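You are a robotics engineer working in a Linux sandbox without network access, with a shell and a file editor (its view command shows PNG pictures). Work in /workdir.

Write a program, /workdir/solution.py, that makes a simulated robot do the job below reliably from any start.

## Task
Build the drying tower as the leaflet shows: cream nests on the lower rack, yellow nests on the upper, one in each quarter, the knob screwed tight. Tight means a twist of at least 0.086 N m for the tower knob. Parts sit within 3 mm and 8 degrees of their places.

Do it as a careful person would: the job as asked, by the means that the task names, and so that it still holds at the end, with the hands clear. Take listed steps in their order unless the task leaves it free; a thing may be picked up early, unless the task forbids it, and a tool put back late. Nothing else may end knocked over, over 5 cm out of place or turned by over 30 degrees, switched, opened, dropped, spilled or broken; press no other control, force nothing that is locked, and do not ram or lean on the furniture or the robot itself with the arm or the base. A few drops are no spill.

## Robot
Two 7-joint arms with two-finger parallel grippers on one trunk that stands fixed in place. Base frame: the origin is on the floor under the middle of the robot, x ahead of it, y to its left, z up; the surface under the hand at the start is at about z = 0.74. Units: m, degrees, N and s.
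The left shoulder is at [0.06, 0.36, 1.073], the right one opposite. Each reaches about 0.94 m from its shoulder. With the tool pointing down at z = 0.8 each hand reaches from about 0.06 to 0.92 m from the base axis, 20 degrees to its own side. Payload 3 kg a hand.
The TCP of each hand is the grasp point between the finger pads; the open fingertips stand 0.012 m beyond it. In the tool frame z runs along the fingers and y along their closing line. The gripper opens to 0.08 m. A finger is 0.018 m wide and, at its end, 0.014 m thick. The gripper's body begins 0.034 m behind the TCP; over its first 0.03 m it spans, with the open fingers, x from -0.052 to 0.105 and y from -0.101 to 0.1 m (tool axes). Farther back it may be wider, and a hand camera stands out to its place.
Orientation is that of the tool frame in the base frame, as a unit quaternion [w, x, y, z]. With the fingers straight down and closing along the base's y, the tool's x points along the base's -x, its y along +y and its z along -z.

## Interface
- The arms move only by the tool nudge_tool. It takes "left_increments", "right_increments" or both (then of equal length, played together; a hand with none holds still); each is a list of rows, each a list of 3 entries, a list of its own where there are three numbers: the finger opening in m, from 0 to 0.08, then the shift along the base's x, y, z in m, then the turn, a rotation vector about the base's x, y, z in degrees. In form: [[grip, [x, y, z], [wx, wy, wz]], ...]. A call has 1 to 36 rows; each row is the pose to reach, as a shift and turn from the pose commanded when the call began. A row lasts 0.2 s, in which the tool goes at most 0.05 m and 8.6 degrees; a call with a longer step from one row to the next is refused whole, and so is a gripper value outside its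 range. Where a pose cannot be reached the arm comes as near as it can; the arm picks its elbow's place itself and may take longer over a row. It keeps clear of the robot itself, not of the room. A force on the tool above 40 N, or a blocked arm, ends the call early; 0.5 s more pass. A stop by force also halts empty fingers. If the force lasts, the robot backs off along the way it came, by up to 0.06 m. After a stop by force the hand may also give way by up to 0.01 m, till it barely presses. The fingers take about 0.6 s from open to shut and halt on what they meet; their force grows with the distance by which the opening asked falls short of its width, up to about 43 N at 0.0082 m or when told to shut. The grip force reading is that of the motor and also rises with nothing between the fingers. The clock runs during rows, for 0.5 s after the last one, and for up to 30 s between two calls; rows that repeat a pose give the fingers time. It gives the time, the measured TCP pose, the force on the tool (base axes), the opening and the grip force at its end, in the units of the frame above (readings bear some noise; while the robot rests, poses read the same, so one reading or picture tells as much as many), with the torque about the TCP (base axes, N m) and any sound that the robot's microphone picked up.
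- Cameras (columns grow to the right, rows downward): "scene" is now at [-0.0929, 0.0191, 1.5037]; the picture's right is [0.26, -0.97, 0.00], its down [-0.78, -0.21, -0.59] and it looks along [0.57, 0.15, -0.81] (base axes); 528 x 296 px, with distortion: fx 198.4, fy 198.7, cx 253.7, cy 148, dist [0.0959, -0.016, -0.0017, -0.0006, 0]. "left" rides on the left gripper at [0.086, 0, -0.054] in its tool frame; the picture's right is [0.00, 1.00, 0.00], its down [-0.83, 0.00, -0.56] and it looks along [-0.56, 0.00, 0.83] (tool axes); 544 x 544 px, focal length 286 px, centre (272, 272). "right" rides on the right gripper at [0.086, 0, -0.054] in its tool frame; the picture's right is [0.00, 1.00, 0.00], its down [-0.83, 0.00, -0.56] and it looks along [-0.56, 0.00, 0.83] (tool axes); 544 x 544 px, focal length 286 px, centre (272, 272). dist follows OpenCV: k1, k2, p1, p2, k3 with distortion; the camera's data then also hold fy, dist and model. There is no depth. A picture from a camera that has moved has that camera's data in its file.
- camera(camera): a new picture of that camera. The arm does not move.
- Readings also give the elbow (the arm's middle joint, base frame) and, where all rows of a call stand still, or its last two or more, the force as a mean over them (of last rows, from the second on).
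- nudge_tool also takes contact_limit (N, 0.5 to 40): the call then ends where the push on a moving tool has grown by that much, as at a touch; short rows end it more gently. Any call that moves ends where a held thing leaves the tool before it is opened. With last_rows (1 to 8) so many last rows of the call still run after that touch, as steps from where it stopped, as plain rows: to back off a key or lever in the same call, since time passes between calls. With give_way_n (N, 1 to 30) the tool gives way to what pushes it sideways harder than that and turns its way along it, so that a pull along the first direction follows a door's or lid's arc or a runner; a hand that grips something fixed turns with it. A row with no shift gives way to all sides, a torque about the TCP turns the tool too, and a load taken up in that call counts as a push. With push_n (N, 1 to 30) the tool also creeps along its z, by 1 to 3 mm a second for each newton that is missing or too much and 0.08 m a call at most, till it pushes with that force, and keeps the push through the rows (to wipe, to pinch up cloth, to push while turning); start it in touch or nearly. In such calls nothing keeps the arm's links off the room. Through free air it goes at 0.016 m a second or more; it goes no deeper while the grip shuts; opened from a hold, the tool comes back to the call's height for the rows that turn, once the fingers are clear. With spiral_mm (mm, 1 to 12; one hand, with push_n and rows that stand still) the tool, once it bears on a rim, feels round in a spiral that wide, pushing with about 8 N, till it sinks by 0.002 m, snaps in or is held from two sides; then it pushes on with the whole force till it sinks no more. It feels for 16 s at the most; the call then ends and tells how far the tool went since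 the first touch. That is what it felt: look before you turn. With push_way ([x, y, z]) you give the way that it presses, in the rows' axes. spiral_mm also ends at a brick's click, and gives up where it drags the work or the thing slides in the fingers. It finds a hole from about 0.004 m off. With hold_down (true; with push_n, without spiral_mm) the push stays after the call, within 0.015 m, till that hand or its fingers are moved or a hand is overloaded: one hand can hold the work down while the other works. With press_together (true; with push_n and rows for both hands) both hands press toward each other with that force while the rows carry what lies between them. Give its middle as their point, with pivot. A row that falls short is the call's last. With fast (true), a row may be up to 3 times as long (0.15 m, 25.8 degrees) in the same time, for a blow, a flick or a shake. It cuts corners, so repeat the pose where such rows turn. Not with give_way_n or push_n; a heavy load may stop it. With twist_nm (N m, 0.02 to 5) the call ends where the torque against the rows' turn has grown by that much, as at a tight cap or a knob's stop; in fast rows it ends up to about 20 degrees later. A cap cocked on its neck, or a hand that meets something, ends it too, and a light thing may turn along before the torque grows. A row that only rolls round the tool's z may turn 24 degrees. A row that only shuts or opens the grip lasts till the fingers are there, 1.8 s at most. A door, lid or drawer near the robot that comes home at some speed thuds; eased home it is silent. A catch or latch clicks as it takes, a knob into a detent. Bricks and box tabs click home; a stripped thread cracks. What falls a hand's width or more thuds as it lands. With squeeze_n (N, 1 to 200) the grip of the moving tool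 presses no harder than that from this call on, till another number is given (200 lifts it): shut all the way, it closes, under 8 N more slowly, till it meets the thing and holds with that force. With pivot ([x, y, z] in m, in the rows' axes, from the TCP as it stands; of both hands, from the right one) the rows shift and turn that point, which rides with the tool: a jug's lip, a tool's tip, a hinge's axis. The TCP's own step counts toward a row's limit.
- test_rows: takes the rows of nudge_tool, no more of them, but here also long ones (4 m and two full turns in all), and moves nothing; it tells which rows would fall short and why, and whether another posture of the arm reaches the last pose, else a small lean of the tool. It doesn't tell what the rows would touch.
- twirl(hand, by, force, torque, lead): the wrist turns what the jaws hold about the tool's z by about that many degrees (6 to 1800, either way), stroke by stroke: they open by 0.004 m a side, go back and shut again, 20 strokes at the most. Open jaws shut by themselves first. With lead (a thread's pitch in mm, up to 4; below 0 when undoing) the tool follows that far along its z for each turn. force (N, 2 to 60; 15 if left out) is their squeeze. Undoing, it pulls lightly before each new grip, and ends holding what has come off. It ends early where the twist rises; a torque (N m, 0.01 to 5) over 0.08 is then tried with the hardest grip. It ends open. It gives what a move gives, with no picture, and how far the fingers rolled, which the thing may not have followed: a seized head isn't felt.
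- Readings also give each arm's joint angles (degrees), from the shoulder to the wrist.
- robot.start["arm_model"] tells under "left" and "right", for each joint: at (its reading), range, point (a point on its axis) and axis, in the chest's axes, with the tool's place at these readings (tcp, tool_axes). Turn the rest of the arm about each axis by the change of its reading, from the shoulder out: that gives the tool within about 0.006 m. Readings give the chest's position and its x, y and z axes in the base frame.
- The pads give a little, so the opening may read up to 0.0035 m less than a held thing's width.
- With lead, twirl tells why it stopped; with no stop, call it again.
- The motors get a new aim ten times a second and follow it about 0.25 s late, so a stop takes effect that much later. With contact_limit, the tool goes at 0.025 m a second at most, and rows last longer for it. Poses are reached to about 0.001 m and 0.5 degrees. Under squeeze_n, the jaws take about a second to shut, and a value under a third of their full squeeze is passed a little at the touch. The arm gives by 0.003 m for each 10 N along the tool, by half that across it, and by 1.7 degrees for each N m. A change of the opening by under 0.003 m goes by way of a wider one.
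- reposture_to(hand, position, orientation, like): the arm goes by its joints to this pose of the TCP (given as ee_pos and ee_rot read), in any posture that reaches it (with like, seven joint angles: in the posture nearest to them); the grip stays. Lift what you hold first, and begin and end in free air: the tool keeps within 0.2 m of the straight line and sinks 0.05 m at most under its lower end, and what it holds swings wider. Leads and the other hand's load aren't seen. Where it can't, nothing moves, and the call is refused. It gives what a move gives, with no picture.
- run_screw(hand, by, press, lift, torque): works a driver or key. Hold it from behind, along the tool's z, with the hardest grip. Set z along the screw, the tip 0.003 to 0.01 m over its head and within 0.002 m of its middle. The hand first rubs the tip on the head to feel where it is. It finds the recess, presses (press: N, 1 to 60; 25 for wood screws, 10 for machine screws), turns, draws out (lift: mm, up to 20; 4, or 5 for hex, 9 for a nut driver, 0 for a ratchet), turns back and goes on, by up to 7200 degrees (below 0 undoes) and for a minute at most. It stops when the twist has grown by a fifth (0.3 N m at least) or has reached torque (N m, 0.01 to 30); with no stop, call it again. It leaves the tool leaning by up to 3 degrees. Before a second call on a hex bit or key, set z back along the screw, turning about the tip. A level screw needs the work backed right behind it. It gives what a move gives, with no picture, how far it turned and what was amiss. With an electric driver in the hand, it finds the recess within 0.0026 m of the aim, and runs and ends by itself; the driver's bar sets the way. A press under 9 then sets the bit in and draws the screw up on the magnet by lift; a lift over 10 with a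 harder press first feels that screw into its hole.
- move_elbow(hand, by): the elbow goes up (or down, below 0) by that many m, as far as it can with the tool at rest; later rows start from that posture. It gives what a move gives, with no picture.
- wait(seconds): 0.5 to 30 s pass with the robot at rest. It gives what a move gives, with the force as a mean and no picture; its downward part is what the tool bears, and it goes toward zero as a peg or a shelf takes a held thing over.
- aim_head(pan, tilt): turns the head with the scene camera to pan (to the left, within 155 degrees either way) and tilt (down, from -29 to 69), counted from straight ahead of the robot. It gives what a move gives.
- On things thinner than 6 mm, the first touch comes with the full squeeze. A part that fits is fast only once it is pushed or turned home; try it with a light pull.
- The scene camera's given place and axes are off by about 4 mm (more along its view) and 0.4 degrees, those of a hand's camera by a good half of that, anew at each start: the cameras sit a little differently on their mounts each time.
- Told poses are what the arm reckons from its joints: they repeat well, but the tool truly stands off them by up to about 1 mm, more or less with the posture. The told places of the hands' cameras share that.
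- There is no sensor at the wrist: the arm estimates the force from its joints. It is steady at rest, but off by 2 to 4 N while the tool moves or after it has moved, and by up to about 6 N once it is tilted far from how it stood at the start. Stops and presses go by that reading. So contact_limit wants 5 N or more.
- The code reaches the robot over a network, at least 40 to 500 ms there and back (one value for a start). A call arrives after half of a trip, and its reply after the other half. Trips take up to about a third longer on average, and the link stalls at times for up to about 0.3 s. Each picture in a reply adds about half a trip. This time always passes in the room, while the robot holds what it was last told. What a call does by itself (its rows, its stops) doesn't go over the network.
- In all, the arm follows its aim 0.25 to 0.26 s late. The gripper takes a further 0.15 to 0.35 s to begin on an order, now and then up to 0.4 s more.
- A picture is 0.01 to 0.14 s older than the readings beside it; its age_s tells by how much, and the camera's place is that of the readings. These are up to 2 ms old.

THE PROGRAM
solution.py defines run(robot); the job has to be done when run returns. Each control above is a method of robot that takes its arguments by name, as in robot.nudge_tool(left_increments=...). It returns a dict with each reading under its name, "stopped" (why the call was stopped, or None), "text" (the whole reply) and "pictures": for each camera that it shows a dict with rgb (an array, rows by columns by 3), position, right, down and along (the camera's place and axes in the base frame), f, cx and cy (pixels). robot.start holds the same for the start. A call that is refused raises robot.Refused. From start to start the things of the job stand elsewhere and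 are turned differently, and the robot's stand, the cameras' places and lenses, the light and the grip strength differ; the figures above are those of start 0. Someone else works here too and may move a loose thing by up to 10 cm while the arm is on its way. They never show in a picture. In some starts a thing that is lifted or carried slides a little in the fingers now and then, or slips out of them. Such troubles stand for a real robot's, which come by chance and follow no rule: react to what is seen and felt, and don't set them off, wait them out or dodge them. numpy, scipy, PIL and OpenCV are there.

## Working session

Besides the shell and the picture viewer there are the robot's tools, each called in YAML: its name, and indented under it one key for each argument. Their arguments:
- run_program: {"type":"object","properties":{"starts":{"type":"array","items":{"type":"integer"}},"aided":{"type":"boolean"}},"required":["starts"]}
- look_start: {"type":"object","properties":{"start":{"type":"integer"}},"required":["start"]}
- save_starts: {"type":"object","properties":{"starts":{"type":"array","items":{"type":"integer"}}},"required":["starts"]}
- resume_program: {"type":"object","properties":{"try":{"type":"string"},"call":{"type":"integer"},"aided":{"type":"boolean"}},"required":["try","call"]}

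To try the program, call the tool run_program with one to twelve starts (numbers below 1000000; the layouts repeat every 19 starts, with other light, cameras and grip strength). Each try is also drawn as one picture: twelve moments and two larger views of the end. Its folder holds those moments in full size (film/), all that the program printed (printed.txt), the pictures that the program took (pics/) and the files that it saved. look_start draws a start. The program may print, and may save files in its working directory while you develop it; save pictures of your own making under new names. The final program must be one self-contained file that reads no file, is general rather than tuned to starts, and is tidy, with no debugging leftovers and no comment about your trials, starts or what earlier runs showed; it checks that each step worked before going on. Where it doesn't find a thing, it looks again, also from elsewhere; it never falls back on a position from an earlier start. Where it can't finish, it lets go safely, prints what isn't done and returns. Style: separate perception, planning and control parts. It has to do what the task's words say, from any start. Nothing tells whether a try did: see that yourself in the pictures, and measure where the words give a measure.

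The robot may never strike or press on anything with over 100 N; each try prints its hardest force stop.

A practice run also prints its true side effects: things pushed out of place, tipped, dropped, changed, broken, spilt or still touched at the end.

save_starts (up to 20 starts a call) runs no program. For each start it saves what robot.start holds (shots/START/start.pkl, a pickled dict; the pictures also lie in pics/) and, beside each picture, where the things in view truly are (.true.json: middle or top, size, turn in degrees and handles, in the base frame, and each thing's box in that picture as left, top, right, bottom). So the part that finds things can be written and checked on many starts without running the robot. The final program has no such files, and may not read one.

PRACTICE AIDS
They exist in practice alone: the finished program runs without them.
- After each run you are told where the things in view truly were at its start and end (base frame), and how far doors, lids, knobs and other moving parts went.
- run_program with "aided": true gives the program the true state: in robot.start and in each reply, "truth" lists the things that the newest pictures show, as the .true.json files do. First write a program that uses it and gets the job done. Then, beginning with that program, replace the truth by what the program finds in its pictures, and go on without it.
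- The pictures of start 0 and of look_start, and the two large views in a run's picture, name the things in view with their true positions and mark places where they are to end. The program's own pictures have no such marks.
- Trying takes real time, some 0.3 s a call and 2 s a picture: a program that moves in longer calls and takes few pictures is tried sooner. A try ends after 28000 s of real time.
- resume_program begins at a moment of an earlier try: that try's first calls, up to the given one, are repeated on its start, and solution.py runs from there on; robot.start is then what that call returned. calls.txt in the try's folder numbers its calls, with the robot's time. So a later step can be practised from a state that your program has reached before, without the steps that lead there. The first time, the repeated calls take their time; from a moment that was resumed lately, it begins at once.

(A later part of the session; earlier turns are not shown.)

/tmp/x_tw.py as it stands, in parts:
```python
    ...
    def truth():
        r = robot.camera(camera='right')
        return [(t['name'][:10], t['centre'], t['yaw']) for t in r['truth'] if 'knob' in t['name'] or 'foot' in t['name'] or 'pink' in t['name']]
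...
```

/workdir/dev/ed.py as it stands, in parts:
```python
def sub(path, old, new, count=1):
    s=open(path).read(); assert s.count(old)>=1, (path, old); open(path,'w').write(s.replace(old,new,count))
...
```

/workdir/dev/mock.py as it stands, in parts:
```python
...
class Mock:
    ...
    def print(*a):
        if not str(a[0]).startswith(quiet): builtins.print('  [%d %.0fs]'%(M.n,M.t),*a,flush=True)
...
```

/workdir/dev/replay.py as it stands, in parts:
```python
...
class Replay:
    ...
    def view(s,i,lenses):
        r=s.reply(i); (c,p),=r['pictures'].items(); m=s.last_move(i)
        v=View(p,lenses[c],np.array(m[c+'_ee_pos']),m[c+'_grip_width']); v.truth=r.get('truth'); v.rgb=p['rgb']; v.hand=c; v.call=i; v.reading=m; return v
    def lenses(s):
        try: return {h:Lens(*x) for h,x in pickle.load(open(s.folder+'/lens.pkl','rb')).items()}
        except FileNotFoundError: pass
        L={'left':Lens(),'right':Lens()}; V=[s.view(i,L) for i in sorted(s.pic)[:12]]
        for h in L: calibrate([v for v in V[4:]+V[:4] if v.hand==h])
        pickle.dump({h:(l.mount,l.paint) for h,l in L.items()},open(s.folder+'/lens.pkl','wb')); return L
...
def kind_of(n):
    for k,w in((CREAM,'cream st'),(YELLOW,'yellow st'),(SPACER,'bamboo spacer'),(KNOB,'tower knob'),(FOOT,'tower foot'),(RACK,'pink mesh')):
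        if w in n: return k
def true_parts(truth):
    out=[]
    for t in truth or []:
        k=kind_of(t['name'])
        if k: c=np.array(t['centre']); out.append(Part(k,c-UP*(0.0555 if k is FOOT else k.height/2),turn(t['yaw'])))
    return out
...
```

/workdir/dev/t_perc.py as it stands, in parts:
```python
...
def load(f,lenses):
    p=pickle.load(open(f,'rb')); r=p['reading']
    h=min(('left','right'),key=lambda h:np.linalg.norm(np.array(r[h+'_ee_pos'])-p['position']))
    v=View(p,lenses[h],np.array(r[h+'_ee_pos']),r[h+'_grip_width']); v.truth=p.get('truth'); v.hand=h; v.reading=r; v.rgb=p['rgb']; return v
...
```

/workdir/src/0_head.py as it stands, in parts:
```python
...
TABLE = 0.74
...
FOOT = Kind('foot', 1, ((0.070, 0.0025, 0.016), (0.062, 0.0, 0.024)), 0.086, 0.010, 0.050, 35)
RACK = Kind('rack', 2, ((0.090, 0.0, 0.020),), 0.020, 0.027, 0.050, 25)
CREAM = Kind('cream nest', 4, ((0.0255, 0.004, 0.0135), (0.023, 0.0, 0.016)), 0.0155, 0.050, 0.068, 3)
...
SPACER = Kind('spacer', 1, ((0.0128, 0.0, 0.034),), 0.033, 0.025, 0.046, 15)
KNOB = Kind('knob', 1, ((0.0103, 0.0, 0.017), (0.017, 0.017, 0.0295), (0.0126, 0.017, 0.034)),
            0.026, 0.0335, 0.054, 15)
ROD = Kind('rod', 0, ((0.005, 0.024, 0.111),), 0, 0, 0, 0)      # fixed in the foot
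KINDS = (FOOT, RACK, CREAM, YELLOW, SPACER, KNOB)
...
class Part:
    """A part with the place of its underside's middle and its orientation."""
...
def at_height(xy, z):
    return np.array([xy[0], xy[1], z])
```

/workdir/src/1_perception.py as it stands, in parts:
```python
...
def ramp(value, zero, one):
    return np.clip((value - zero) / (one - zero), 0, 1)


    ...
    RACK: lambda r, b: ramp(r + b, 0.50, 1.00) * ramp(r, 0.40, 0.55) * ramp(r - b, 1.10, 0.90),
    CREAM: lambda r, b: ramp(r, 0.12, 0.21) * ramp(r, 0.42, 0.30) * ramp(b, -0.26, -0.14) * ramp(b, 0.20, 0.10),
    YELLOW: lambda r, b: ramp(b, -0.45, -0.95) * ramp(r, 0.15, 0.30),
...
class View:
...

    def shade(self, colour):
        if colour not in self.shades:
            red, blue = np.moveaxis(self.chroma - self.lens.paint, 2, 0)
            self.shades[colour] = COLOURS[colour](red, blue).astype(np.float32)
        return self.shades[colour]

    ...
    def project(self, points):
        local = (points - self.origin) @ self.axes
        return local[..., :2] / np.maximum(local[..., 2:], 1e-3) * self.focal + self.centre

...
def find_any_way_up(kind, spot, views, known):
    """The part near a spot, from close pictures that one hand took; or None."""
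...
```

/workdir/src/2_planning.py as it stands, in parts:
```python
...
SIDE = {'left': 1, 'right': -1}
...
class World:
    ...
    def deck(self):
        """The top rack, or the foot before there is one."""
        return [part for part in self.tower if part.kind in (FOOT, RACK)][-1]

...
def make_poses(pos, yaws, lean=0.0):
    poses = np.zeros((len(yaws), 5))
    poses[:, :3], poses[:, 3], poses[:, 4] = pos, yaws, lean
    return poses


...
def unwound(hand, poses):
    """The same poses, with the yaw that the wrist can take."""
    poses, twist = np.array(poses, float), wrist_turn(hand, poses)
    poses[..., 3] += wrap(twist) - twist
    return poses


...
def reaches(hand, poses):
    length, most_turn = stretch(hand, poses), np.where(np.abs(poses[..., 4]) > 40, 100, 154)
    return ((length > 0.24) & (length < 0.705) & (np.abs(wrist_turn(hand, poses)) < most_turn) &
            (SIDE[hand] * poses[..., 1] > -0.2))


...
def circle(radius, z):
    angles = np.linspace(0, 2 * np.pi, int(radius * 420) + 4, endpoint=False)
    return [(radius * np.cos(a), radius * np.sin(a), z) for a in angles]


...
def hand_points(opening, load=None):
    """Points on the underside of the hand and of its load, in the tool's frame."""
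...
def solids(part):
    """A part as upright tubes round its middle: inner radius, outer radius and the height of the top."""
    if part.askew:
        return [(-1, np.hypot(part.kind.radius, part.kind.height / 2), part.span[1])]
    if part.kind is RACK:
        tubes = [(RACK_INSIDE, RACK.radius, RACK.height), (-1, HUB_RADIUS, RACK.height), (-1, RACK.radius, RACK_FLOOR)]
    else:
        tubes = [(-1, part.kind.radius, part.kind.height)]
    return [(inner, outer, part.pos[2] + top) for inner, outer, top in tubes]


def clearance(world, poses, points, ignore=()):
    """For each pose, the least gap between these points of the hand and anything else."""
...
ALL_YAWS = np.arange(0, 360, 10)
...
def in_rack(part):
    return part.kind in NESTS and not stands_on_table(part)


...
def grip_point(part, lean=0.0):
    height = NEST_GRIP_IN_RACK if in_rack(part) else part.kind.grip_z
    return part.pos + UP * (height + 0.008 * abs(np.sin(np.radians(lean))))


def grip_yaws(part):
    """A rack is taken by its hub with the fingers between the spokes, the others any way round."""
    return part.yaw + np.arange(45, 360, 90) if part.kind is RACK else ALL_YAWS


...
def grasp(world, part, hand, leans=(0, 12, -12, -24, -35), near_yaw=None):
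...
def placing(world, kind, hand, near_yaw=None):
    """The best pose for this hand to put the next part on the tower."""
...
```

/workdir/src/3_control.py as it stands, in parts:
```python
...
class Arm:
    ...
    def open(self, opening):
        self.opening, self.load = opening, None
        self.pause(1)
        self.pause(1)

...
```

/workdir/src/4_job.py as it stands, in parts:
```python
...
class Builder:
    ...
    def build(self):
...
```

View /tmp/a.png

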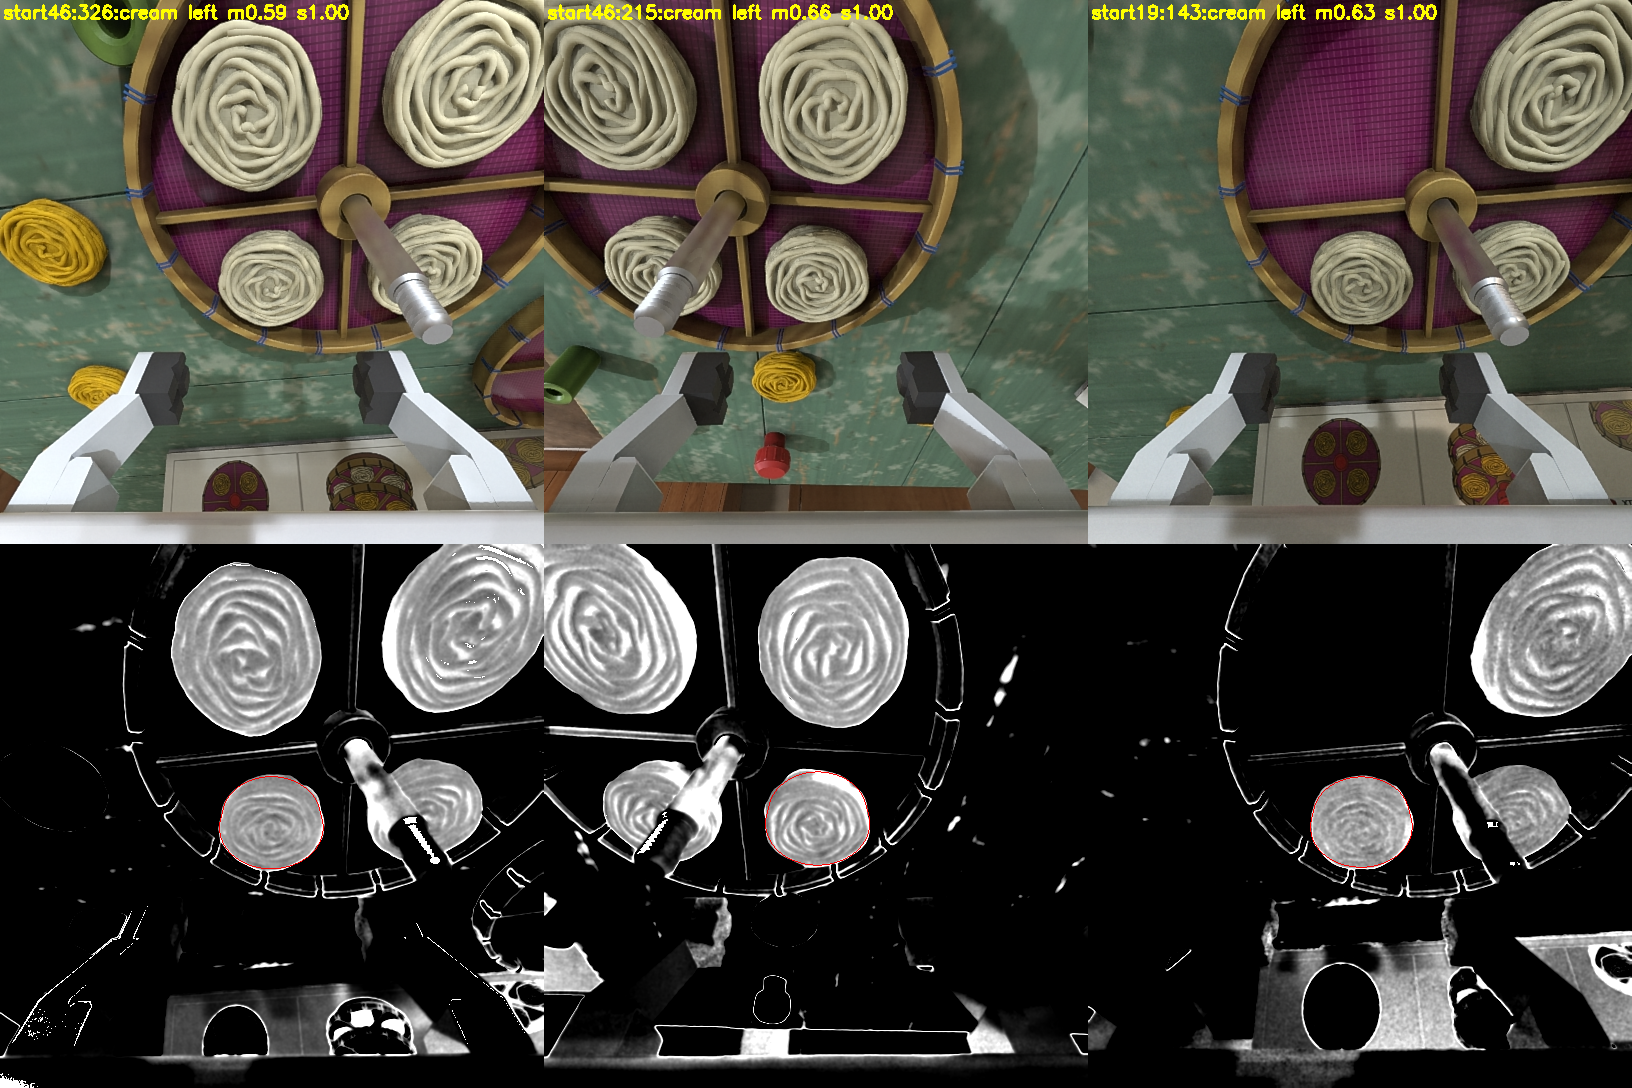

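```bash
cd /workdir && export OMP_NUM_THREADS=1 OPENBLAS_NUM_THREADS=1; cat > dev/t_wb.py <<'EOF'
import sys
exec(open('dev/replay.py').read())
np.set_printoptions(legacy='1.25',suppress=True,linewidth=200,precision=3)
for f in sys.argv[1:]:
    R=Replay('runs/'+f); L=R.lenses(); print(f,{h:l.paint for h,l in L.items()})
    for c in sorted(R.pic)[:60]:
        v=R.view(c,L); T=[t for t in true_parts(v.truth) if t.kind is CREAM]
        ch=v.chroma[v.clear][::7]; tb=ch[(ch[:,0]<0)&(np.abs(ch[:,1]+.25)<.3)]
        s=''
        if T:
            t=min(T,key=lambda t:np.linalg.norm(t.pos-v.tcp)); px=v.project(t.pos+np.array(circle(.012,.016)+circle(.006,.016))).round().astype(int)
            if (px>0).all() and (px<540).all() and v.clear[px[:,1],px[:,0]].all(): s=np.median(v.chroma[px[:,1],px[:,0]],0)-v.lens.paint,np.median(v.light[px[:,1],px[:,0]]).round(2)
        print(c,v.hand[0],v.tcp.round(2),'table %.2f'%(len(tb)/len(ch)),np.median(tb,0)-v.lens.paint,'mean',ch.mean(0),'cream',s)
EOF
python3 dev/t_wb.py 018_start46
```

```text
018_start46 {'left': array([-0.145, -0.249], dtype=float32), 'right': array([-0.181, -0.176], dtype=float32)}
3 l [0.38 0.3  1.08] table 0.30 [-0.026  0.012] mean [ 0.141 -0.25 ] cream 
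5 l [0.66 0.3  1.08] table 0.62 [-0.024  0.012] mean [ 0.04  -0.141] cream (array([0.176, 0.067], dtype=float32), 6.13)
8 r [ 0.38 -0.14  1.08] table 0.24 [ 0.007 -0.002] mean [ 0.178 -0.256] cream (array([0.236, 0.008], dtype=float32), 6.23)
10 r [ 0.66 -0.14  1.08] table 0.56 [0.002 0.   ] mean [ 0.03  -0.224] cream (array([ 0.24, -0.01], dtype=float32), 6.08)
12 r [ 0.63 -0.23  0.91] table 0.68 [-0.001 -0.   ] mean [-0.026 -0.287] cream (array([ 0.241, -0.011], dtype=float32), 6.17)
14 r [ 0.63 -0.23  0.91] table 0.68 [ 0.    -0.002] mean [-0.023 -0.28 ] cream (array([ 0.242, -0.014], dtype=float32), 6.08)
16 r [ 0.63 -0.23  0.91] table 0.74 [-0.004  0.   ] mean [-0.059 -0.248] cream (array([ 0.248, -0.034], dtype=float32), 6.04)
20 r [ 0.63 -0.23  0.91] table 0.65 [0.002 0.003] mean [-0.025 -0.232] cream (array([ 0.246, -0.032], dtype=float32), 5.99)
25 l [0.6  0.49 0.91] table 0.77 [-0.001 -0.003] mean [-0.057 -0.252] cream 
27 l [0.6  0.49 0.91] table 0.79 [ 0.005 -0.002] mean [-0.04  -0.237] cream 
29 l [0.6  0.49 0.91] table 0.72 [ 0.007 -0.003] mean [-0.026 -0.223] cream 
31 l [0.6  0.49 0.91] table 0.69 [ 0.003 -0.003] mean [ 0.006 -0.227] cream 
37 r [ 0.77 -0.03  0.81] table 0.75 [0.009 0.   ] mean [-0.06  -0.204] cream (array([0.239, 0.006], dtype=float32), 6.08)
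40 r [ 0.77 -0.03  0.76] table 0.88 [0.032 0.01 ] mean [-0.113 -0.18 ] cream (array([ 0.261, -0.069], dtype=float32), 5.65)
51 l [0.38 0.3  1.08] table 0.30 [-0.023  0.008] mean [ 0.142 -0.258] cream 
53 l [0.66 0.3  1.08] table 0.63 [-0.023  0.011] mean [ 0.039 -0.141] cream 
56 r [ 0.38 -0.14  1.08] table 0.24 [ 0.009 -0.001] mean [ 0.175 -0.255] cream (array([0.236, 0.009], dtype=float32), 6.19)
58 r [ 0.66 -0.14  1.08] table 0.55 [0.004 0.   ] mean [ 0.031 -0.227] cream (array([ 0.241, -0.009], dtype=float32), 6.14)
62 l [ 0.63 -0.    0.88] table 0.76 [-0.07   0.078] mean [-0.088 -0.233] cream (array([0.173, 0.067], dtype=float32), 6.08)
64 l [0.58 0.25 0.81] table 0.42 [-0.035  0.013] mean [ 0.28  -0.027] cream 
67 l [0.58 0.25 0.76] table 0.15 [-0.019  0.009] mean [0.452 0.028] cream 
75 l [0.38 0.3  1.08] table 0.30 [-0.017  0.009] mean [ 0.141 -0.257] cream 
77 l [0.66 0.3  1.08] table 0.63 [-0.021  0.009] mean [ 0.045 -0.139] cream 
80 r [ 0.38 -0.14  1.08] table 0.23 [ 0.012 -0.004] mean [ 0.182 -0.261] cream (array([0.237, 0.007], dtype=float32), 6.18)
84 r [ 0.66 -0.14  1.08] table 0.53 [ 0.008 -0.002] mean [ 0.059 -0.217] cream (array([ 0.243, -0.003], dtype=float32), 6.16)
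88 l [ 0.63 -0.    0.88] table 0.70 [-0.064  0.078] mean [-0.034 -0.207] cream (array([0.173, 0.063], dtype=float32), 6.06)
90 l [0.59 0.2  0.81] table 0.46 [-0.048  0.028] mean [ 0.263 -0.004] cream 
93 l [0.59 0.2  0.76] table 0.18 [-0.048  0.027] mean [0.43  0.044] cream 
98 l [ 0.63 -0.    0.89] table 0.18 [-0.078  0.08 ] mean [0.448 0.11 ] cream (array([ 0.342, -0.301], dtype=float32), 5.62)
103 l [ 0.63 -0.    0.82] table 0.18 [-0.076  0.089] mean [0.449 0.119] cream (array([0.18 , 0.265], dtype=float32), 5.78)
107 l [ 0.63 -0.    0.89] table 0.59 [-0.069  0.077] mean [ 0.102 -0.087] cream (array([0.174, 0.065], dtype=float32), 6.13)
111 r [ 0.48 -0.14  0.81] table 0.38 [0.003 0.002] mean [ 0.076 -0.298] cream (array([ 0.244, -0.007], dtype=float32), 5.97)
114 r [ 0.48 -0.14  0.76] table 0.34 [0.003 0.007] mean [ 0.087 -0.234] cream (array([ 0.299, -0.126], dtype=float32), 5.22)
119 r [0.67 0.04 0.83] table 0.13 [ 0.012 -0.042] mean [0.522 0.118] cream (array([ 0.288, -0.101], dtype=float32), 5.18)
128 r [0.67 0.04 0.84] table 0.30 [ 0.014 -0.044] mean [0.411 0.098] cream (array([ 0.247, -0.017], dtype=float32), 5.97)
130 r [0.67 0.03 0.84] table 0.34 [ 0.027 -0.065] mean [0.343 0.026] cream (array([ 0.263, -0.07 ], dtype=float32), 5.55)
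132 r [ 0.75 -0.13  0.81] table 0.77 [ 0.006 -0.001] mean [-0.068 -0.348] cream (array([ 0.248, -0.022], dtype=float32), 5.95)
135 r [ 0.75 -0.13  0.76] table 0.63 [ 0.018 -0.061] mean [ 0.01  -0.649] cream (array([ 0.245, -0.013], dtype=float32), 5.72)
140 r [0.59 0.04 0.83] table 0.11 [ 0.018 -0.051] mean [ 0.417 -0.005] cream (array([ 0.251, -0.031], dtype=float32), 5.71)
147 r [0.59 0.04 0.84] table 0.29 [ 0.007 -0.037] mean [ 0.312 -0.015] cream (array([ 0.248, -0.02 ], dtype=float32), 6.03)
151 r [0.59 0.04 0.84] table 0.30 [ 0.006 -0.007] mean [0.35  0.015] cream (array([ 0.246, -0.023], dtype=float32), 5.83)
154 r [ 0.71 -0.26  0.81] table 0.76 [-0.003  0.005] mean [-0.038 -0.306] cream (array([ 0.242, -0.012], dtype=float32), 6.05)
157 r [ 0.71 -0.26  0.76] table 0.78 [0.006 0.017] mean [-0.025 -0.239] cream (array([ 0.247, -0.03 ], dtype=float32), 5.81)
162 r [ 0.67 -0.04  0.83] table 0.15 [ 0.016 -0.024] mean [ 0.37  -0.017] cream (array([ 0.239, -0.003], dtype=float32), 5.73)
169 r [ 0.67 -0.04  0.84] table 0.30 [ 0.014 -0.002] mean [ 0.268 -0.066] cream (array([ 0.24 , -0.007], dtype=float32), 6.08)
171 r [ 0.63 -0.36  0.81] table 0.71 [-0.009  0.005] mean [ 0.012 -0.197] cream (array([ 0.261, -0.06 ], dtype=float32), 5.62)
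174 r [ 0.63 -0.36  0.75] table 0.70 [-0.009  0.018] mean [ 0.073 -0.154] cream (array([ 0.25 , -0.026], dtype=float32), 5.7)
181 r [ 0.59 -0.04  0.83] table 0.10 [-0.005  0.014] mean [ 0.289 -0.144] cream (array([ 0.249, -0.013], dtype=float32), 5.92)
188 r [ 0.59 -0.04  0.84] table 0.26 [0.008 0.002] mean [ 0.178 -0.195] cream (array([ 0.245, -0.006], dtype=float32), 6.21)
192 r [ 0.49 -0.06  0.82] table 0.40 [-0.01   0.005] mean [ 0.064 -0.249] cream 
195 l [0.38 0.3  1.08] table 0.33 [-0.023  0.01 ] mean [ 0.117 -0.27 ] cream (array([ 0.213, -0.006], dtype=float32), 5.68)
197 l [0.66 0.3  1.08] table 0.72 [-0.03   0.015] mean [-0.055 -0.186] cream (array([0.174, 0.066], dtype=float32), 5.94)
200 r [ 0.38 -0.14  1.08] table 0.27 [ 0.013 -0.009] mean [ 0.154 -0.264] cream (array([ 0.238, -0.002], dtype=float32), 6.21)
202 r [ 0.66 -0.14  1.08] table 0.53 [ 0.007 -0.008] mean [ 0.054 -0.218] cream (array([ 0.244, -0.025], dtype=float32), 5.96)
205 r [ 0.48 -0.15  0.82] table 0.46 [0.005 0.001] mean [ 0.037 -0.321] cream 
207 r [ 0.48 -0.15  0.82] table 0.38 [-0.     0.001] mean [ 0.093 -0.273] cream 
211 l [ 0.67 -0.04  0.84] table 0.30 [-0.051  0.07 ] mean [ 0.147 -0.155] cream (array([0.176, 0.061], dtype=float32), 5.99)
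215 l [ 0.67 -0.04  0.84] table 0.33 [-0.036  0.066] mean [ 0.13  -0.158] cream (array([0.182, 0.039], dtype=float32), 5.93)
217 l [ 0.59 -0.04  0.84] table 0.30 [-0.077  0.083] mean [ 0.14  -0.143] cream (array([0.181, 0.051], dtype=float32), 5.97)
219 l [ 0.59 -0.04  0.84] table 0.26 [-0.058  0.074] mean [ 0.15  -0.196] cream (array([0.186, 0.05 ], dtype=float32), 5.94)
```

```bash
cd /workdir && export OMP_NUM_THREADS=1 OPENBLAS_NUM_THREADS=1; cat > dev/t_wb2.py <<'EOF'
import sys
exec(open('dev/replay.py').read())
cols=[]
for a in sys.argv[1:]:
    f,c=a.split(':'); R=Replay('runs/'+f); L=R.lenses(); v=R.view(int(c),L); d=cv2.GaussianBlur(v.chroma-v.lens.paint,(0,0),2)
    cols.append(np.vstack([v.rgb[...,::-1]]+[cv2.applyColorMap(np.clip(128+d[...,k]*800,0,255).astype(np.uint8),cv2.COLORMAP_JET) for k in (0,1)]))
im=np.hstack(cols); k=min(1,1800/im.shape[1],1300/im.shape[0]); cv2.imwrite('/tmp/a.png',cv2.resize(im,None,fx=k,fy=k,interpolation=cv2.INTER_AREA))
EOF
python3 dev/t_wb2.py 018_start46:5 018_start46:27 018_start46:62 018_start46:10
```

```text
(no output)
```

View /tmp/a.png

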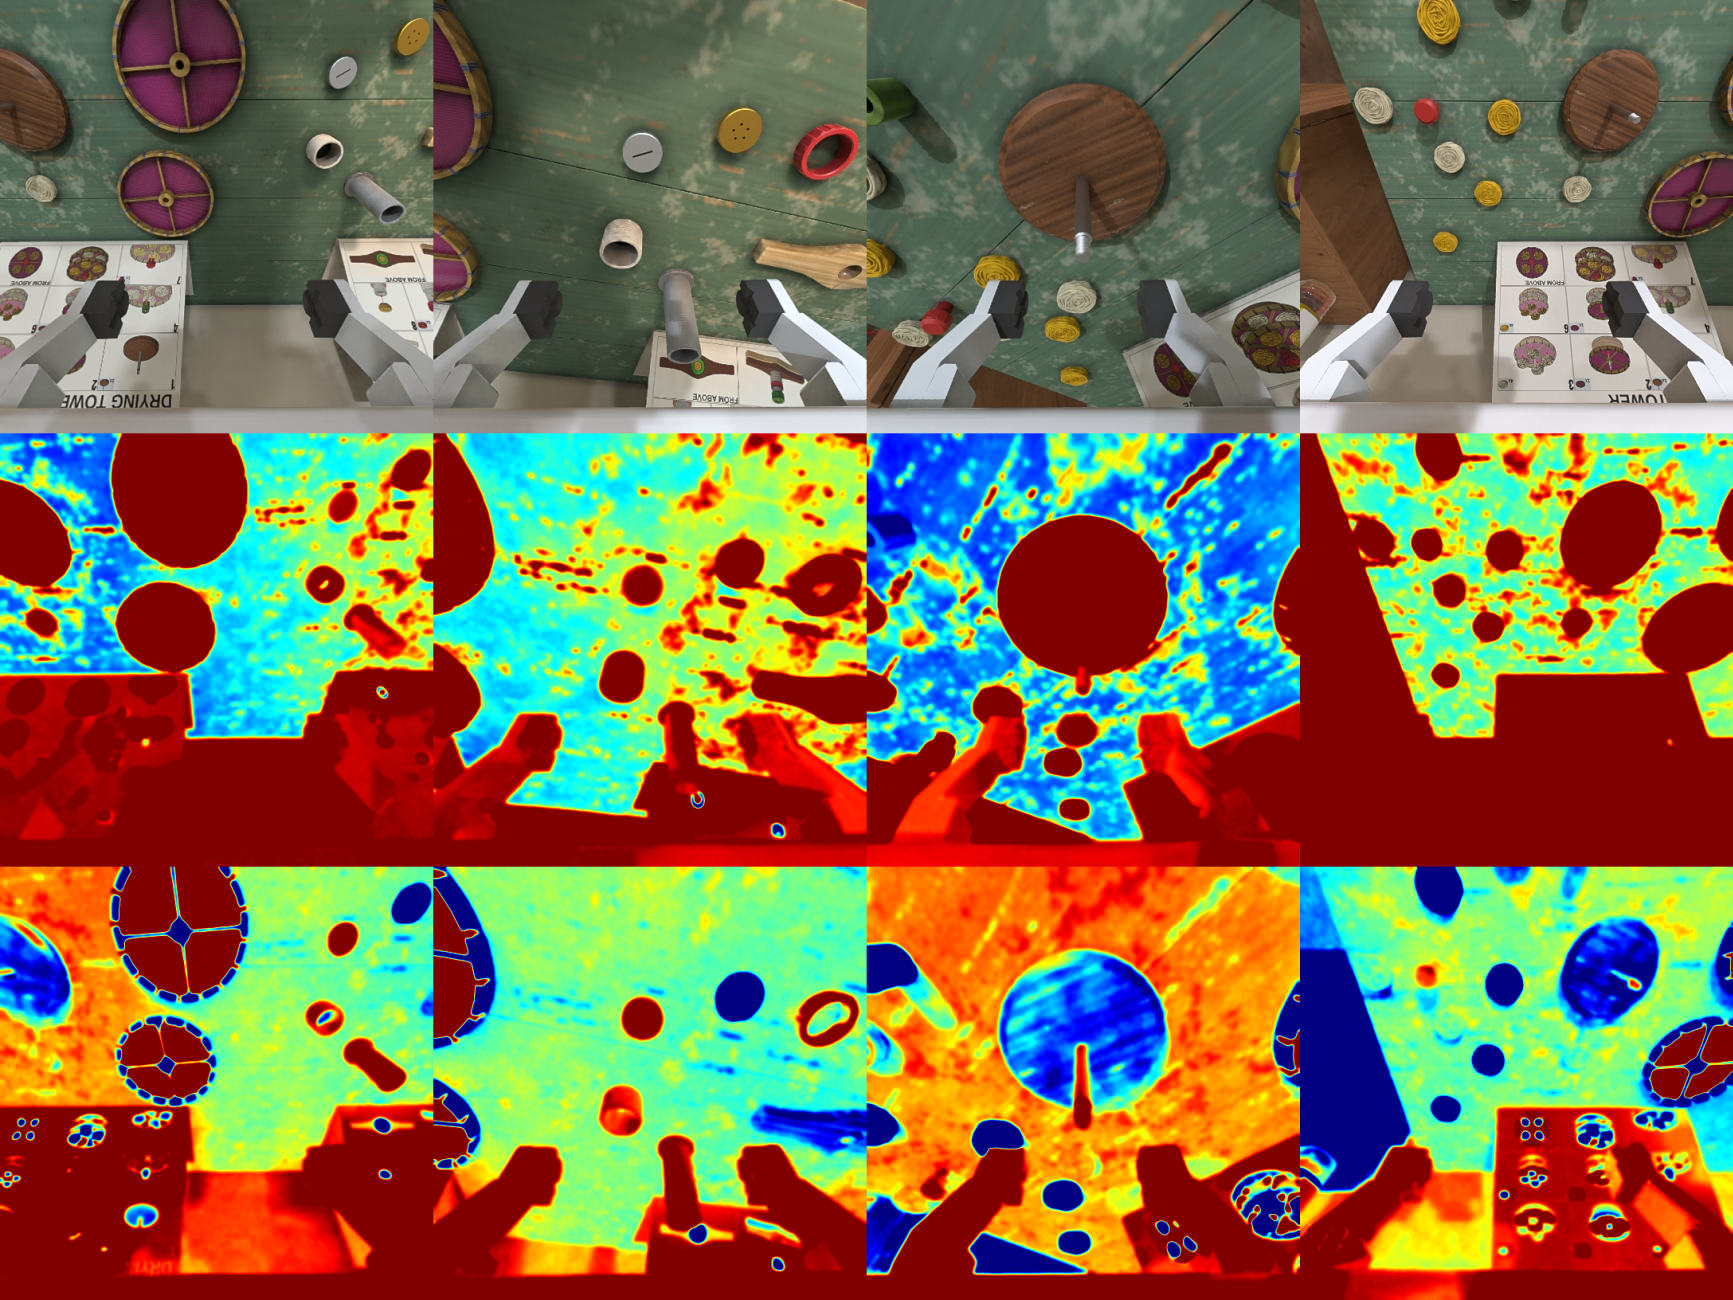

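```bash
cd /workdir && export OMP_NUM_THREADS=1 OPENBLAS_NUM_THREADS=1; cat > dev/t_wb3.py <<'EOF'
import sys
exec(open('dev/replay.py').read())
out=[]
for f in sys.argv[2:]:
    R=Replay(f); L=R.lenses()
    for c in sorted(R.pic)[:130:2]:
        v=R.view(c,L); off=v.chroma[v.clear][::7]-v.lens.paint; near=off[np.abs(off).max(1)<.15]; own=np.median(near,0) if len(near) else np.zeros(2)
        for t in true_parts(v.truth):
            if t.kind in (FOOT,ROD) or np.linalg.norm(t.pos-v.tcp)>.45: continue
            P={RACK:[(.05*a,.05*b,.0045) for a in(-1,1) for b in(-1,1)]+[(.03*a,.03*b,.0045) for a in(-1,1) for b in(-1,1)],SPACER:circle(.009,.034),KNOB:circle(.008,.034)}.get(t.kind,circle(.012,.016)+circle(.006,.016))
            px=v.project(t.pos+t.rot.apply(P)).round().astype(int)
            if (px>0).all() and (px<540).all() and v.clear[px[:,1],px[:,0]].all():
                out.append((f[-11:],c,t.kind.name,np.median(v.chroma[px[:,1],px[:,0]],0)-v.lens.paint,own,len(near)/len(off),np.linalg.norm(t.pos-v.tcp)))
pickle.dump(out,open(sys.argv[1],'wb'))
EOF
python3 dev/t_wb3.py /tmp/w17.pkl runs/017_* runs/015_* & python3 dev/t_wb3.py /tmp/w18.pkl runs/018_*; wait
python3 - <<'EOF'
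import pickle,numpy as np
np.set_printoptions(legacy='1.25',suppress=True,linewidth=200,precision=3)
D=pickle.load(open('/tmp/w17.pkl','rb'))+pickle.load(open('/tmp/w18.pkl','rb'))
print('table share pct',np.percentile([d[5] for d in D],[0,.5,1,5,50])); print('own',np.percentile([d[4] for d in D],[0,1,5,50,95,99,100],axis=0).T)
for k in sorted({d[2] for d in D}):
  for nm,lo,hi in(('near',0,.12),('far',.12,1)):
    E=[d for d in D if d[2]==k and lo<d[6]<hi]; a=np.array([d[3] for d in E]); b=a-np.array([d[4] for d in E])
    print(k,nm,len(E))
    for j in(0,1): print('   ','rb'[j],np.percentile(a[:,j],[1,5,25,50,75,95,99]),'->',np.percentile(b[:,j],[1,5,25,50,75,95,99]))
EOF
```

```text
table share pct [0.057 0.064 0.073 0.129 0.38 ]
own [[-0.078 -0.055 -0.016  0.002  0.019  0.029  0.039]
 [-0.095 -0.064 -0.047 -0.002  0.025  0.069  0.093]]
cream nest near 842
    r [0.176 0.221 0.24  0.248 0.261 1.084 1.317] -> [0.213 0.223 0.237 0.247 0.26  1.064 1.311]
    b [-0.361 -0.103 -0.044 -0.012  0.009  0.755  0.883] -> [-0.366 -0.111 -0.04  -0.012  0.013  0.759  0.915]
cream nest far 1916
    r [0.176 0.233 0.245 0.435 0.857 1.184 1.252] -> [0.218 0.229 0.244 0.427 0.855 1.181 1.248]
    b [-1.639 -1.445 -0.107 -0.01   0.318  0.852  0.912] -> [-1.646 -1.437 -0.093 -0.009  0.322  0.861  0.936]
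knob near 65
    r [0.776 0.883 1.057 1.265 1.363 1.424 1.444] -> [0.766 0.887 1.059 1.269 1.347 1.424 1.446]
    b [-0.047  0.021  0.071  0.092  0.107  0.188  0.455] -> [-0.062  0.035  0.068  0.092  0.121  0.208  0.479]
knob far 248
    r [0.446 0.537 1.064 1.274 1.343 1.399 1.415] -> [0.443 0.54  1.056 1.273 1.341 1.392 1.403]
    b [0.021 0.051 0.087 0.113 0.157 0.24  0.423] -> [0.027 0.056 0.092 0.115 0.161 0.243 0.456]
rack near 388
    r [0.177 0.236 0.254 0.488 0.876 1.133 1.209] -> [0.222 0.233 0.251 0.484 0.875 1.144 1.211]
    b [-1.521 -1.416 -0.048  0.007  0.586  0.792  0.888] -> [-1.527 -1.406 -0.043  0.009  0.599  0.804  0.876]
rack far 436
    r [0.193 0.242 0.487 0.913 1.041 1.14  1.257] -> [0.225 0.242 0.481 0.913 1.04  1.142 1.257]
    b [-1.439 -1.277 -0.055  0.55   0.691  0.816  0.9  ] -> [-1.417 -1.284 -0.044  0.555  0.7    0.821  0.917]
spacer near 200
    r [-0.087 -0.04  -0.008  0.369  0.412  1.024  1.255] -> [-0.036 -0.025 -0.005  0.364  0.406  0.999  1.231]
    b [-0.554 -0.516 -0.46  -0.38  -0.349  0.7    0.947] -> [-0.553 -0.522 -0.467 -0.376 -0.333  0.671  0.959]
spacer far 341
    r [-0.049 -0.022  0.007  0.387  0.419  0.507  0.657] -> [-0.038 -0.022  0.006  0.384  0.418  0.515  0.642]
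    b [-0.632 -0.514 -0.432 -0.37  -0.332 -0.12   0.077] -> [-0.604 -0.506 -0.429 -0.36  -0.319 -0.134  0.07 ]
yellow nest near 585
    r [0.426 0.436 0.453 0.468 0.488 0.515 0.535] -> [0.415 0.43  0.449 0.467 0.485 0.516 0.538]
    b [-1.803 -1.684 -1.496 -1.369 -1.217 -0.925 -0.678] -> [-1.797 -1.683 -1.488 -1.36  -1.209 -0.933 -0.626]
yellow nest far 868
    r [0.373 0.427 0.448 0.46  0.472 0.498 0.761] -> [0.401 0.427 0.446 0.459 0.473 0.498 0.756]
    b [-1.692 -1.586 -1.461 -1.374 -1.274 -0.756  0.417] -> [-1.687 -1.584 -1.46  -1.37  -1.274 -0.753  0.417]
```

```bash
cd /workdir && export OMP_NUM_THREADS=1 OPENBLAS_NUM_THREADS=1; cat > /tmp/r54.py <<'EOF'
exec(open('dev/replay.py').read()); exec(open('dev/x_drop.py').read())
R=Replay('runs/018_start54',upto=249); B=Builder(R); _p=print
print=lambda *a:None
try: B.build()
except End: pass
print=_p; w=B.world
pickle.dump([(p.kind.name,p.pos,p.rot) for p in w.tower+w.loose],open('/tmp/w54.pkl','wb'))
part=[p for p in w.loose if p.kind is CREAM][0]; print(part.pos,w.deck.pos,w.deck.yaw)
rest=replace(w,loose=[o for o in w.loose if o is not part])
for h in SIDE:
    pl=placing(rest,CREAM,h); print(h,pl); print('  up',grasp(w,part,h,leans=(0,))); print('  any',grasp(w,part,h))
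    P=unwound(h,make_poses(grip_point(part),ALL_YAWS)); print(np.c_[P[:,3],reaches(h,P),clearance(w,P,hand_points(.06),[part])*1000].round(1).tolist())
EOF
time python3 /tmp/r54.py
```

```text
END at 250 nudge_tool
[ 0.57769182 -0.07693981  0.7685    ] [ 0.61696262 -0.03678798  0.764     ] 90.41842749766022
left Option(cost=np.float64(1.4477521786807277), hand='left', pose=array([ 5.80111614e-01, -7.41812056e-02,  7.88500000e-01, -1.34581573e+02,
        0.00000000e+00]), gap=np.float64(0.00550000000000006))
  up None
  any Option(cost=np.float64(1.8642854908477489), hand='left', pose=array([ 5.77691824e-01, -7.69398094e-02,  7.93088611e-01, -1.30000000e+02,
       -3.50000000e+01]), gap=np.float64(0.009439402716930084))
[[0.0, 1.0, -0.8], [10.0, 1.0, -1.5], [20.0, 1.0, 1.4], [30.0, 1.0, -2.8], [40.0, 1.0, -1.1], [50.0, 1.0, -0.9], [60.0, 1.0, -2.2], [70.0, 0.0, 0.9], [80.0, 0.0, -0.9], [90.0, 0.0, -0.5], [-260.0, 0.0, -2.0], [-250.0, 0.0, -2.8], [-240.0, 0.0, -3.5], [-230.0, 1.0, -3.1], [-220.0, 1.0, -2.6], [-210.0, 1.0, -3.9], [-200.0, 1.0, -2.7], [-190.0, 1.0, -2.1], [-180.0, 1.0, -0.8], [-170.0, 1.0, -1.5], [-160.0, 1.0, 1.4], [-150.0, 1.0, -2.8], [-140.0, 1.0, 2.2], [-130.0, 1.0, 2.8], [-120.0, 1.0, -2.2], [-110.0, 1.0, 0.9], [-100.0, 1.0, -0.9], [-90.0, 1.0, -0.5], [-80.0, 1.0, -2.0], [-70.0, 1.0, -2.8], [-60.0, 1.0, -3.5], [-50.0, 1.0, -3.1], [-40.0, 1.0, -2.6], [-30.0, 1.0, -3.9], [-20.0, 1.0, -2.7], [-10.0, 1.0, -2.1]]
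right Option(cost=np.float64(1.560975728226996), hand='right', pose=array([ 5.80111614e-01, -7.41812056e-02,  7.88500000e-01,  2.25418427e+02,
        0.00000000e+00]), gap=np.float64(0.00550000000000006))
  up None
  any Option(cost=np.float64(1.7806558701302448), hand='right', pose=array([ 0.57769182, -0.07693981,  0.79016329, 50.        , 12.        ]), gap=np.float64(0.004962110030914929))
[[0.0, 1.0, -0.8], [10.0, 1.0, -1.5], [20.0, 1.0, 1.4], [30.0, 1.0, -2.8], [40.0, 1.0, -1.1], [50.0, 1.0, -0.9], [60.0, 1.0, -2.2], [70.0, 1.0, 0.9], [80.0, 1.0, -0.9], [90.0, 1.0, -0.5], [100.0, 1.0, -2.0], [110.0, 1.0, -2.8], [120.0, 1.0, -3.5], [130.0, 1.0, -3.1], [140.0, 1.0, -2.6], [150.0, 1.0, -3.9], [160.0, 1.0, -2.7], [170.0, 1.0, -2.1], [180.0, 1.0, -0.8], [190.0, 1.0, -1.5], [200.0, 1.0, 1.4], [210.0, 1.0, -2.8], [220.0, 1.0, 2.2], [230.0, 0.0, 2.8], [240.0, 0.0, -2.2], [250.0, 0.0, 0.9], [-100.0, 0.0, -0.9], [-90.0, 0.0, -0.5], [-80.0, 1.0, -2.0], [-70.0, 1.0, -2.8], [-60.0, 1.0, -3.5], [-50.0, 1.0, -3.1], [-40.0, 1.0, -2.6], [-30.0, 1.0, -3.9], [-20.0, 1.0, -2.7], [-10.0, 1.0, -2.1]]
real	0m45.185s
user	0m44.682s
sys	0m0.637s
```

```bash
cd /workdir && export OMP_NUM_THREADS=1 OPENBLAS_NUM_THREADS=1; cat dev/ed.py; python3 - <<'EOF'
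exec(open('dev/ed.py').read())
sub(V,"CREAM: lambda r, b: ramp(r, 0.12, 0.21) * ramp(r, 0.42, 0.30) * ramp(b, -0.26, -0.14) * ramp(b, 0.20, 0.10),",
      "CREAM: lambda r, b: ramp(r, 0.12, 0.21) * ramp(r + b, 0.45, 0.33) * ramp(r - b, 0.72, 0.58) * ramp(b, 0.20, 0.10),")
sub(V,'''    def shade(self, colour):
        if colour not in self.shades:
            red, blue = np.moveaxis(self.chroma - self.lens.paint, 2, 0)
''','''    def paint(self):
        """The table's colour in this picture; the light is not the same all over the table."""
        chroma = self.chroma[self.clear][::7]
        table = chroma[np.abs(chroma - self.lens.paint).max(1) < 0.15]
        return np.median(table, axis=0) if len(table) > 1000 else self.lens.paint

    def shade(self, colour):
        if colour not in self.shades:
            red, blue = np.moveaxis(self.chroma - self.paint(), 2, 0)
''')
sub(P,'''    return part.yaw + np.arange(45, 360, 90) if part.kind is RACK else ALL_YAWS
''','''    if part.kind is RACK:
        return part.yaw + np.arange(45, 360, 90)
    return np.arange(0, 360, 5) if in_rack(part) else ALL_YAWS
''')
EOF
cat > dev/t_fall.py <<'EOF'
"""t_fall.py RUNS: every logged close look for a fallen part, redone with the current source, against the truth."""
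import sys,re
exec(open('dev/replay.py').read())
np.set_printoptions(legacy='1.25',suppress=True,linewidth=200,precision=3)
KN={k.name:k for k in KINDS}
for f in sys.argv[1:]:
    f,_,only=f.partition(':'); R=Replay(f); L=R.lenses(); done=[]
    for m in re.finditer(r'\[(\d+) \d+s\] fallen ([a-z ]+) \[([^\]]*)\] (.*)',open(f+'/log.txt').read()):
        c=int(m[1]); kind=KN[m[2]]; spot=np.array(m[3].split(),float)
        if only and c!=int(only): continue
        if sum(np.linalg.norm(spot-d)<.02 for d in done)>2: continue
        done.append(spot)
        V=[R.view(j,L) for j in sorted(j for j in R.pic if j<=c)[-2:]]
        TT={(t['name'],*np.round(t['centre'],2)):t for j in sorted(j for j in R.pic if j<=c)[-4:] for t in R.L[j][2].get('truth',[])}.values()
        mine=[t for t in TT if kind_of(t['name']) is kind]; t=min(mine,key=lambda t:np.linalg.norm(t['centre']-spot),default=None)
        if t and np.linalg.norm(t['centre']-spot)>(.1 if kind is RACK else .04): t=None
        known=true_parts([u for u in TT if u is not t]); known+=[Part(ROD,at_height(p.pos,TABLE)) for p in known if p.kind is FOOT]
        p=find_any_way_up(kind,spot,V,known)
        print(f[-11:],c,kind.name,spot,'| true',t and (t['centre'],t['tilt']),'| was',m[4][:1],'| now',p and ((p.middle-(t['centre'] if t else 0))*1000).round(1),p and round(p.tilt),flush=True)
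EOF
(python3 dev/t_fall.py runs/018_start{38,39,41,45,46,48} > /tmp/f1.txt & python3 dev/t_fall.py runs/018_start{42,43,49,51,52,54} > /tmp/f2.txt; wait); cat /tmp/f1.txt /tmp/f2.txt | cut -c5-170
```

```text
def sub(path, old, new, count=1):
    s=open(path).read(); assert s.count(old)>=1, (path, old); open(path,'w').write(s.replace(old,new,count))
def between(path, a, b, new):
    s=open(path).read(); i=s.index(a); j=s.index(b,i) if b else len(s); open(path,'w').write(s[:i]+new+s[j:])
H,V,P,C,J=('/workdir/src/'+n for n in ('0_head.py','1_perception.py','2_planning.py','3_control.py','4_job.py'))
start38 271 spacer [0.572 0.09  0.796] | true ([0.574, 0.09, 0.801], 0) | was ( | now [-1.4  0.4 -1.3] 0
start38 532 knob [0.333 0.093 0.763] | true ([0.334, 0.094, 0.757], 0) | was ( | now [-0.4 -0.2 -0.1] 0
start39 232 spacer [0.328 0.024 0.76 ] | true ([0.329, 0.024, 0.757], 0) | was ( | now [ 0.  -0.5 -0.3] 0
start39 506 knob [ 0.429 -0.055  0.778] | true ([0.435, -0.051, 0.757], 0) | was ( | now [-0.6  0.9 -0.3] 0
start41 303 spacer [ 0.549 -0.039  0.803] | true ([0.55, -0.04, 0.801], 0) | was ( | now [-0.  -0.3 -0.5] 0
start41 380 rack [0.513 0.123 0.778] | true ([0.524, 0.128, 0.778], 19) | was ( | now [-1.3 -0.7  0.5] 19
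start41 388 knob [0.431 0.618 0.774] | true None | was N | now None None
start41 393 knob [0.407 0.562 0.836] | true None | was N | now None None
start41 432 knob [0.503 0.148 0.76 ] | true ([0.501, 0.148, 0.757], 0) | was ( | now [-0.5 -0.  -0.1] 0
start41 600 knob [0.505 0.148 0.759] | true ([0.5, 0.149, 0.757], 0) | was ( | now [-0.6 -0.7 -0.3] 0
start45 85 rack [0.6   0.057 0.853] | true None | was ( | now None None
start45 304 spacer [0.408 0.11  0.758] | true ([0.407, 0.111, 0.753], 90) | was ( | now [ 0.9 -3.3 -3.8] 71
start45 352 spacer [0.408 0.11  0.758] | true ([0.407, 0.111, 0.753], 90) | was ( | now [ 0.7 -3.3 -4.2] 72
start45 402 spacer [0.408 0.11  0.758] | true ([0.407, 0.111, 0.753], 90) | was ( | now [ 0.7 -3.4 -4.1] 72
start45 817 knob [ 0.635 -0.08   0.855] | true ([0.629, -0.08, 0.862], 0) | was ( | now [-1.  -0.4  1.5] 0
start46 207 spacer [ 0.482 -0.154  0.766] | true ([0.485, -0.152, 0.757], 0) | was ( | now [-0.3 -1.3 -0.5] 0
start46 260 spacer [ 0.56  -0.077  0.76 ] | true ([0.561, -0.076, 0.757], 0) | was N | now None None
start46 264 spacer [ 0.508 -0.091  0.834] | true None | was N | now None None
start46 292 spacer [ 0.559 -0.078  0.768] | true ([0.561, -0.076, 0.757], 0) | was N | now None None
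start46 315 spacer [ 0.559 -0.078  0.766] | true ([0.561, -0.076, 0.757], 0) | was ( | now [-0.3 -0.8  0.6] 0
start46 558 knob [ 0.634 -0.278  0.763] | true ([0.634, -0.276, 0.757], 0) | was ( | now [ 0.4 -0.9 -0.5] 0
start48 128 rack [0.583 0.079 0.87 ] | true None | was ( | now None None
start48 289 spacer [0.425 0.26  0.763] | true ([0.428, 0.259, 0.753], 90) | was ( | now [ 0.1 -0.7 -0.5] 90
start48 345 spacer [0.419 0.26  0.763] | true ([0.421, 0.259, 0.753], 90) | was ( | now [ 0.5 -1.  -0.7] 89
start48 439 knob [0.467 0.244 0.764] | true ([0.467, 0.243, 0.757], 0) | was ( | now [ 0.1 -1.2  0. ] 0
start43 104 spacer [0.644 0.087 0.754] | true ([0.645, 0.087, 0.753], 90) | was ( | now [-0.2  0.2 -0.1] 88
start49 211 spacer [0.549 0.063 0.799] | true ([0.55, 0.062, 0.801], 0) | was ( | now [ 0.   1.4 -0.9] 0
start49 466 knob [0.591 0.077 0.87 ] | true None | was N | now None None
start49 508 knob [0.362 0.685 0.795] | true None | was N | now None None
start49 513 knob [0.365 0.635 0.86 ] | true None | was N | now None None
start49 624 knob [0.359 0.678 0.807] | true None | was N | now None None
start49 629 knob [0.348 0.624 0.868] | true None | was N | now None None
start49 679 knob [0.482 0.069 0.766] | true None | was N | now None None
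start49 723 knob [0.362 0.695 0.785] | true None | was N | now None None
start49 730 knob [0.35  0.645 0.84 ] | true None | was N | now None None
start49 773 knob [0.582 0.082 0.87 ] | true None | was N | now None None
start49 783 knob [0.476 0.059 0.775] | true None | was N | now None None
start49 829 knob [0.342 0.62  0.87 ] | true None | was N | now None None
start49 915 knob [0.361 0.679 0.806] | true None | was N | now None None
start49 966 knob [0.582 0.082 0.87 ] | true None | was N | now None None
start49 972 knob [0.483 0.069 0.764] | true None | was N | now None None
start49 1017 knob [0.362 0.67  0.815] | true None | was N | now None None
start49 1023 knob [0.34  0.615 0.87 ] | true None | was N | now None None
start51 63 rack [0.501 0.122 0.762] | true ([0.475, 0.129, 0.767], 11) | was ( | now [ 1.1  0.  -0.4] 11
start51 274 spacer [ 0.418 -0.114  0.762] | true ([0.418, -0.115, 0.753], 90) | was ( | now [ 0.8  0.1 -0. ] 89
start51 505 knob [0.509 0.039 0.864] | true ([0.51, 0.04, 0.862], 0) | was ( | now [ 0.1 -0.2 -0.1] 0
start52 363 spacer [0.585 0.075 0.87 ] | true None | was N | now None None
start52 371 spacer [0.587 0.124 0.799] | true ([0.589, 0.123, 0.801], 0) | was ( | now [-0.7  0.7 -1. ] 0
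start52 557 knob [0.59  0.075 0.87 ] | true None | was N | now None None
start52 609 knob [0.595 0.08  0.87 ] | true None | was N | now None None
start54 63 rack [0.582 0.078 0.87 ] | true ([0.595, 0.031, 0.806], 41) | was ( | now [-1.1  0.9  1.1] 40
start54 805 knob [ 0.621 -0.036  0.859] | true ([0.618, -0.036, 0.862], 0) | was N | now None None
start54 814 knob [0.479 0.622 0.773] | true None | was N | now None None
start54 818 knob [0.447 0.575 0.824] | true None | was N | now None None
start54 841 knob [ 0.617 -0.037  0.864] | true ([0.618, -0.036, 0.862], 0) | was ( | now [-1.2  3.5 -3.5] 93
```

```bash
cd /workdir && export OMP_NUM_THREADS=1 OPENBLAS_NUM_THREADS=1; python3 dev/show.py /tmp/a.png 018_start54:805:knob 018_start54:804:knob 018_start46:260:spacer 018_start46:259:spacer 018_start45:304:spacer 018_start45:303:spacer; python3 dev/show.py /tmp/b.png 018_start49:679:knob 018_start49:678:knob 018_start49:783:knob 018_start49:782:knob
```

```text
018_start54:805:knob right [ 0.6204 -0.0364  0.9204] true [ 0.618 -0.036  0.845] err [-0.4 -1.3  0. ] m0.38 s1.00 paint [-0.18 -0.17]
018_start54:804:knob right [ 0.6209 -0.0367  0.9205] true [ 0.618 -0.036  0.845] err [-1.6 -0.9  0. ] m0.78 s1.00 paint [-0.18 -0.17]
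018_start46:260:spacer left [ 0.5605 -0.0763  0.8175] true [ 0.561 -0.076  0.74 ] err [-7.6 -4.7  0. ] m0.27 s1.00 paint [-0.14 -0.25]
018_start46:259:spacer left [ 0.5609 -0.0766  0.8176] true [ 0.561 -0.076  0.74 ] err [-1.3 -6.4  0. ] m0.49 s1.00 paint [-0.14 -0.25]
018_start45:304:spacer left [0.4087 0.1105 0.8157] true [0.407 0.111 0.736] err [ 8.1 -1.6  0. ] m0.42 s1.00 paint [-0.14 -0.3 ]
018_start45:303:spacer left [0.4076 0.1096 0.816 ] true [0.407 0.111 0.736] err [-0.4 -0.8  0. ] m0.75 s1.00 paint [-0.14 -0.3 ]
018_start49:679:knob left [0.482  0.0699 0.8727] true [ 0.079 -0.184  0.045] err [0. 0. 0.] m0.00 s0.00 paint [-0.12 -0.28]
018_start49:678:knob left [0.4815 0.0692 0.8727] true [ 0.079 -0.184  0.045] err [ 7.3 -4.9  0. ] m0.00 s1.00 paint [-0.12 -0.28]
018_start49:783:knob right [0.4762 0.0586 0.8825] true [ 0.079 -0.184  0.045] err [11.5 -3.8  0. ] m0.00 s1.00 paint [-0.12 -0.33]
018_start49:782:knob right [0.4763 0.0592 0.8822] true [ 0.079 -0.184  0.045] err [0. 0. 0.] m0.00 s0.00 paint [-0.12 -0.33]
```

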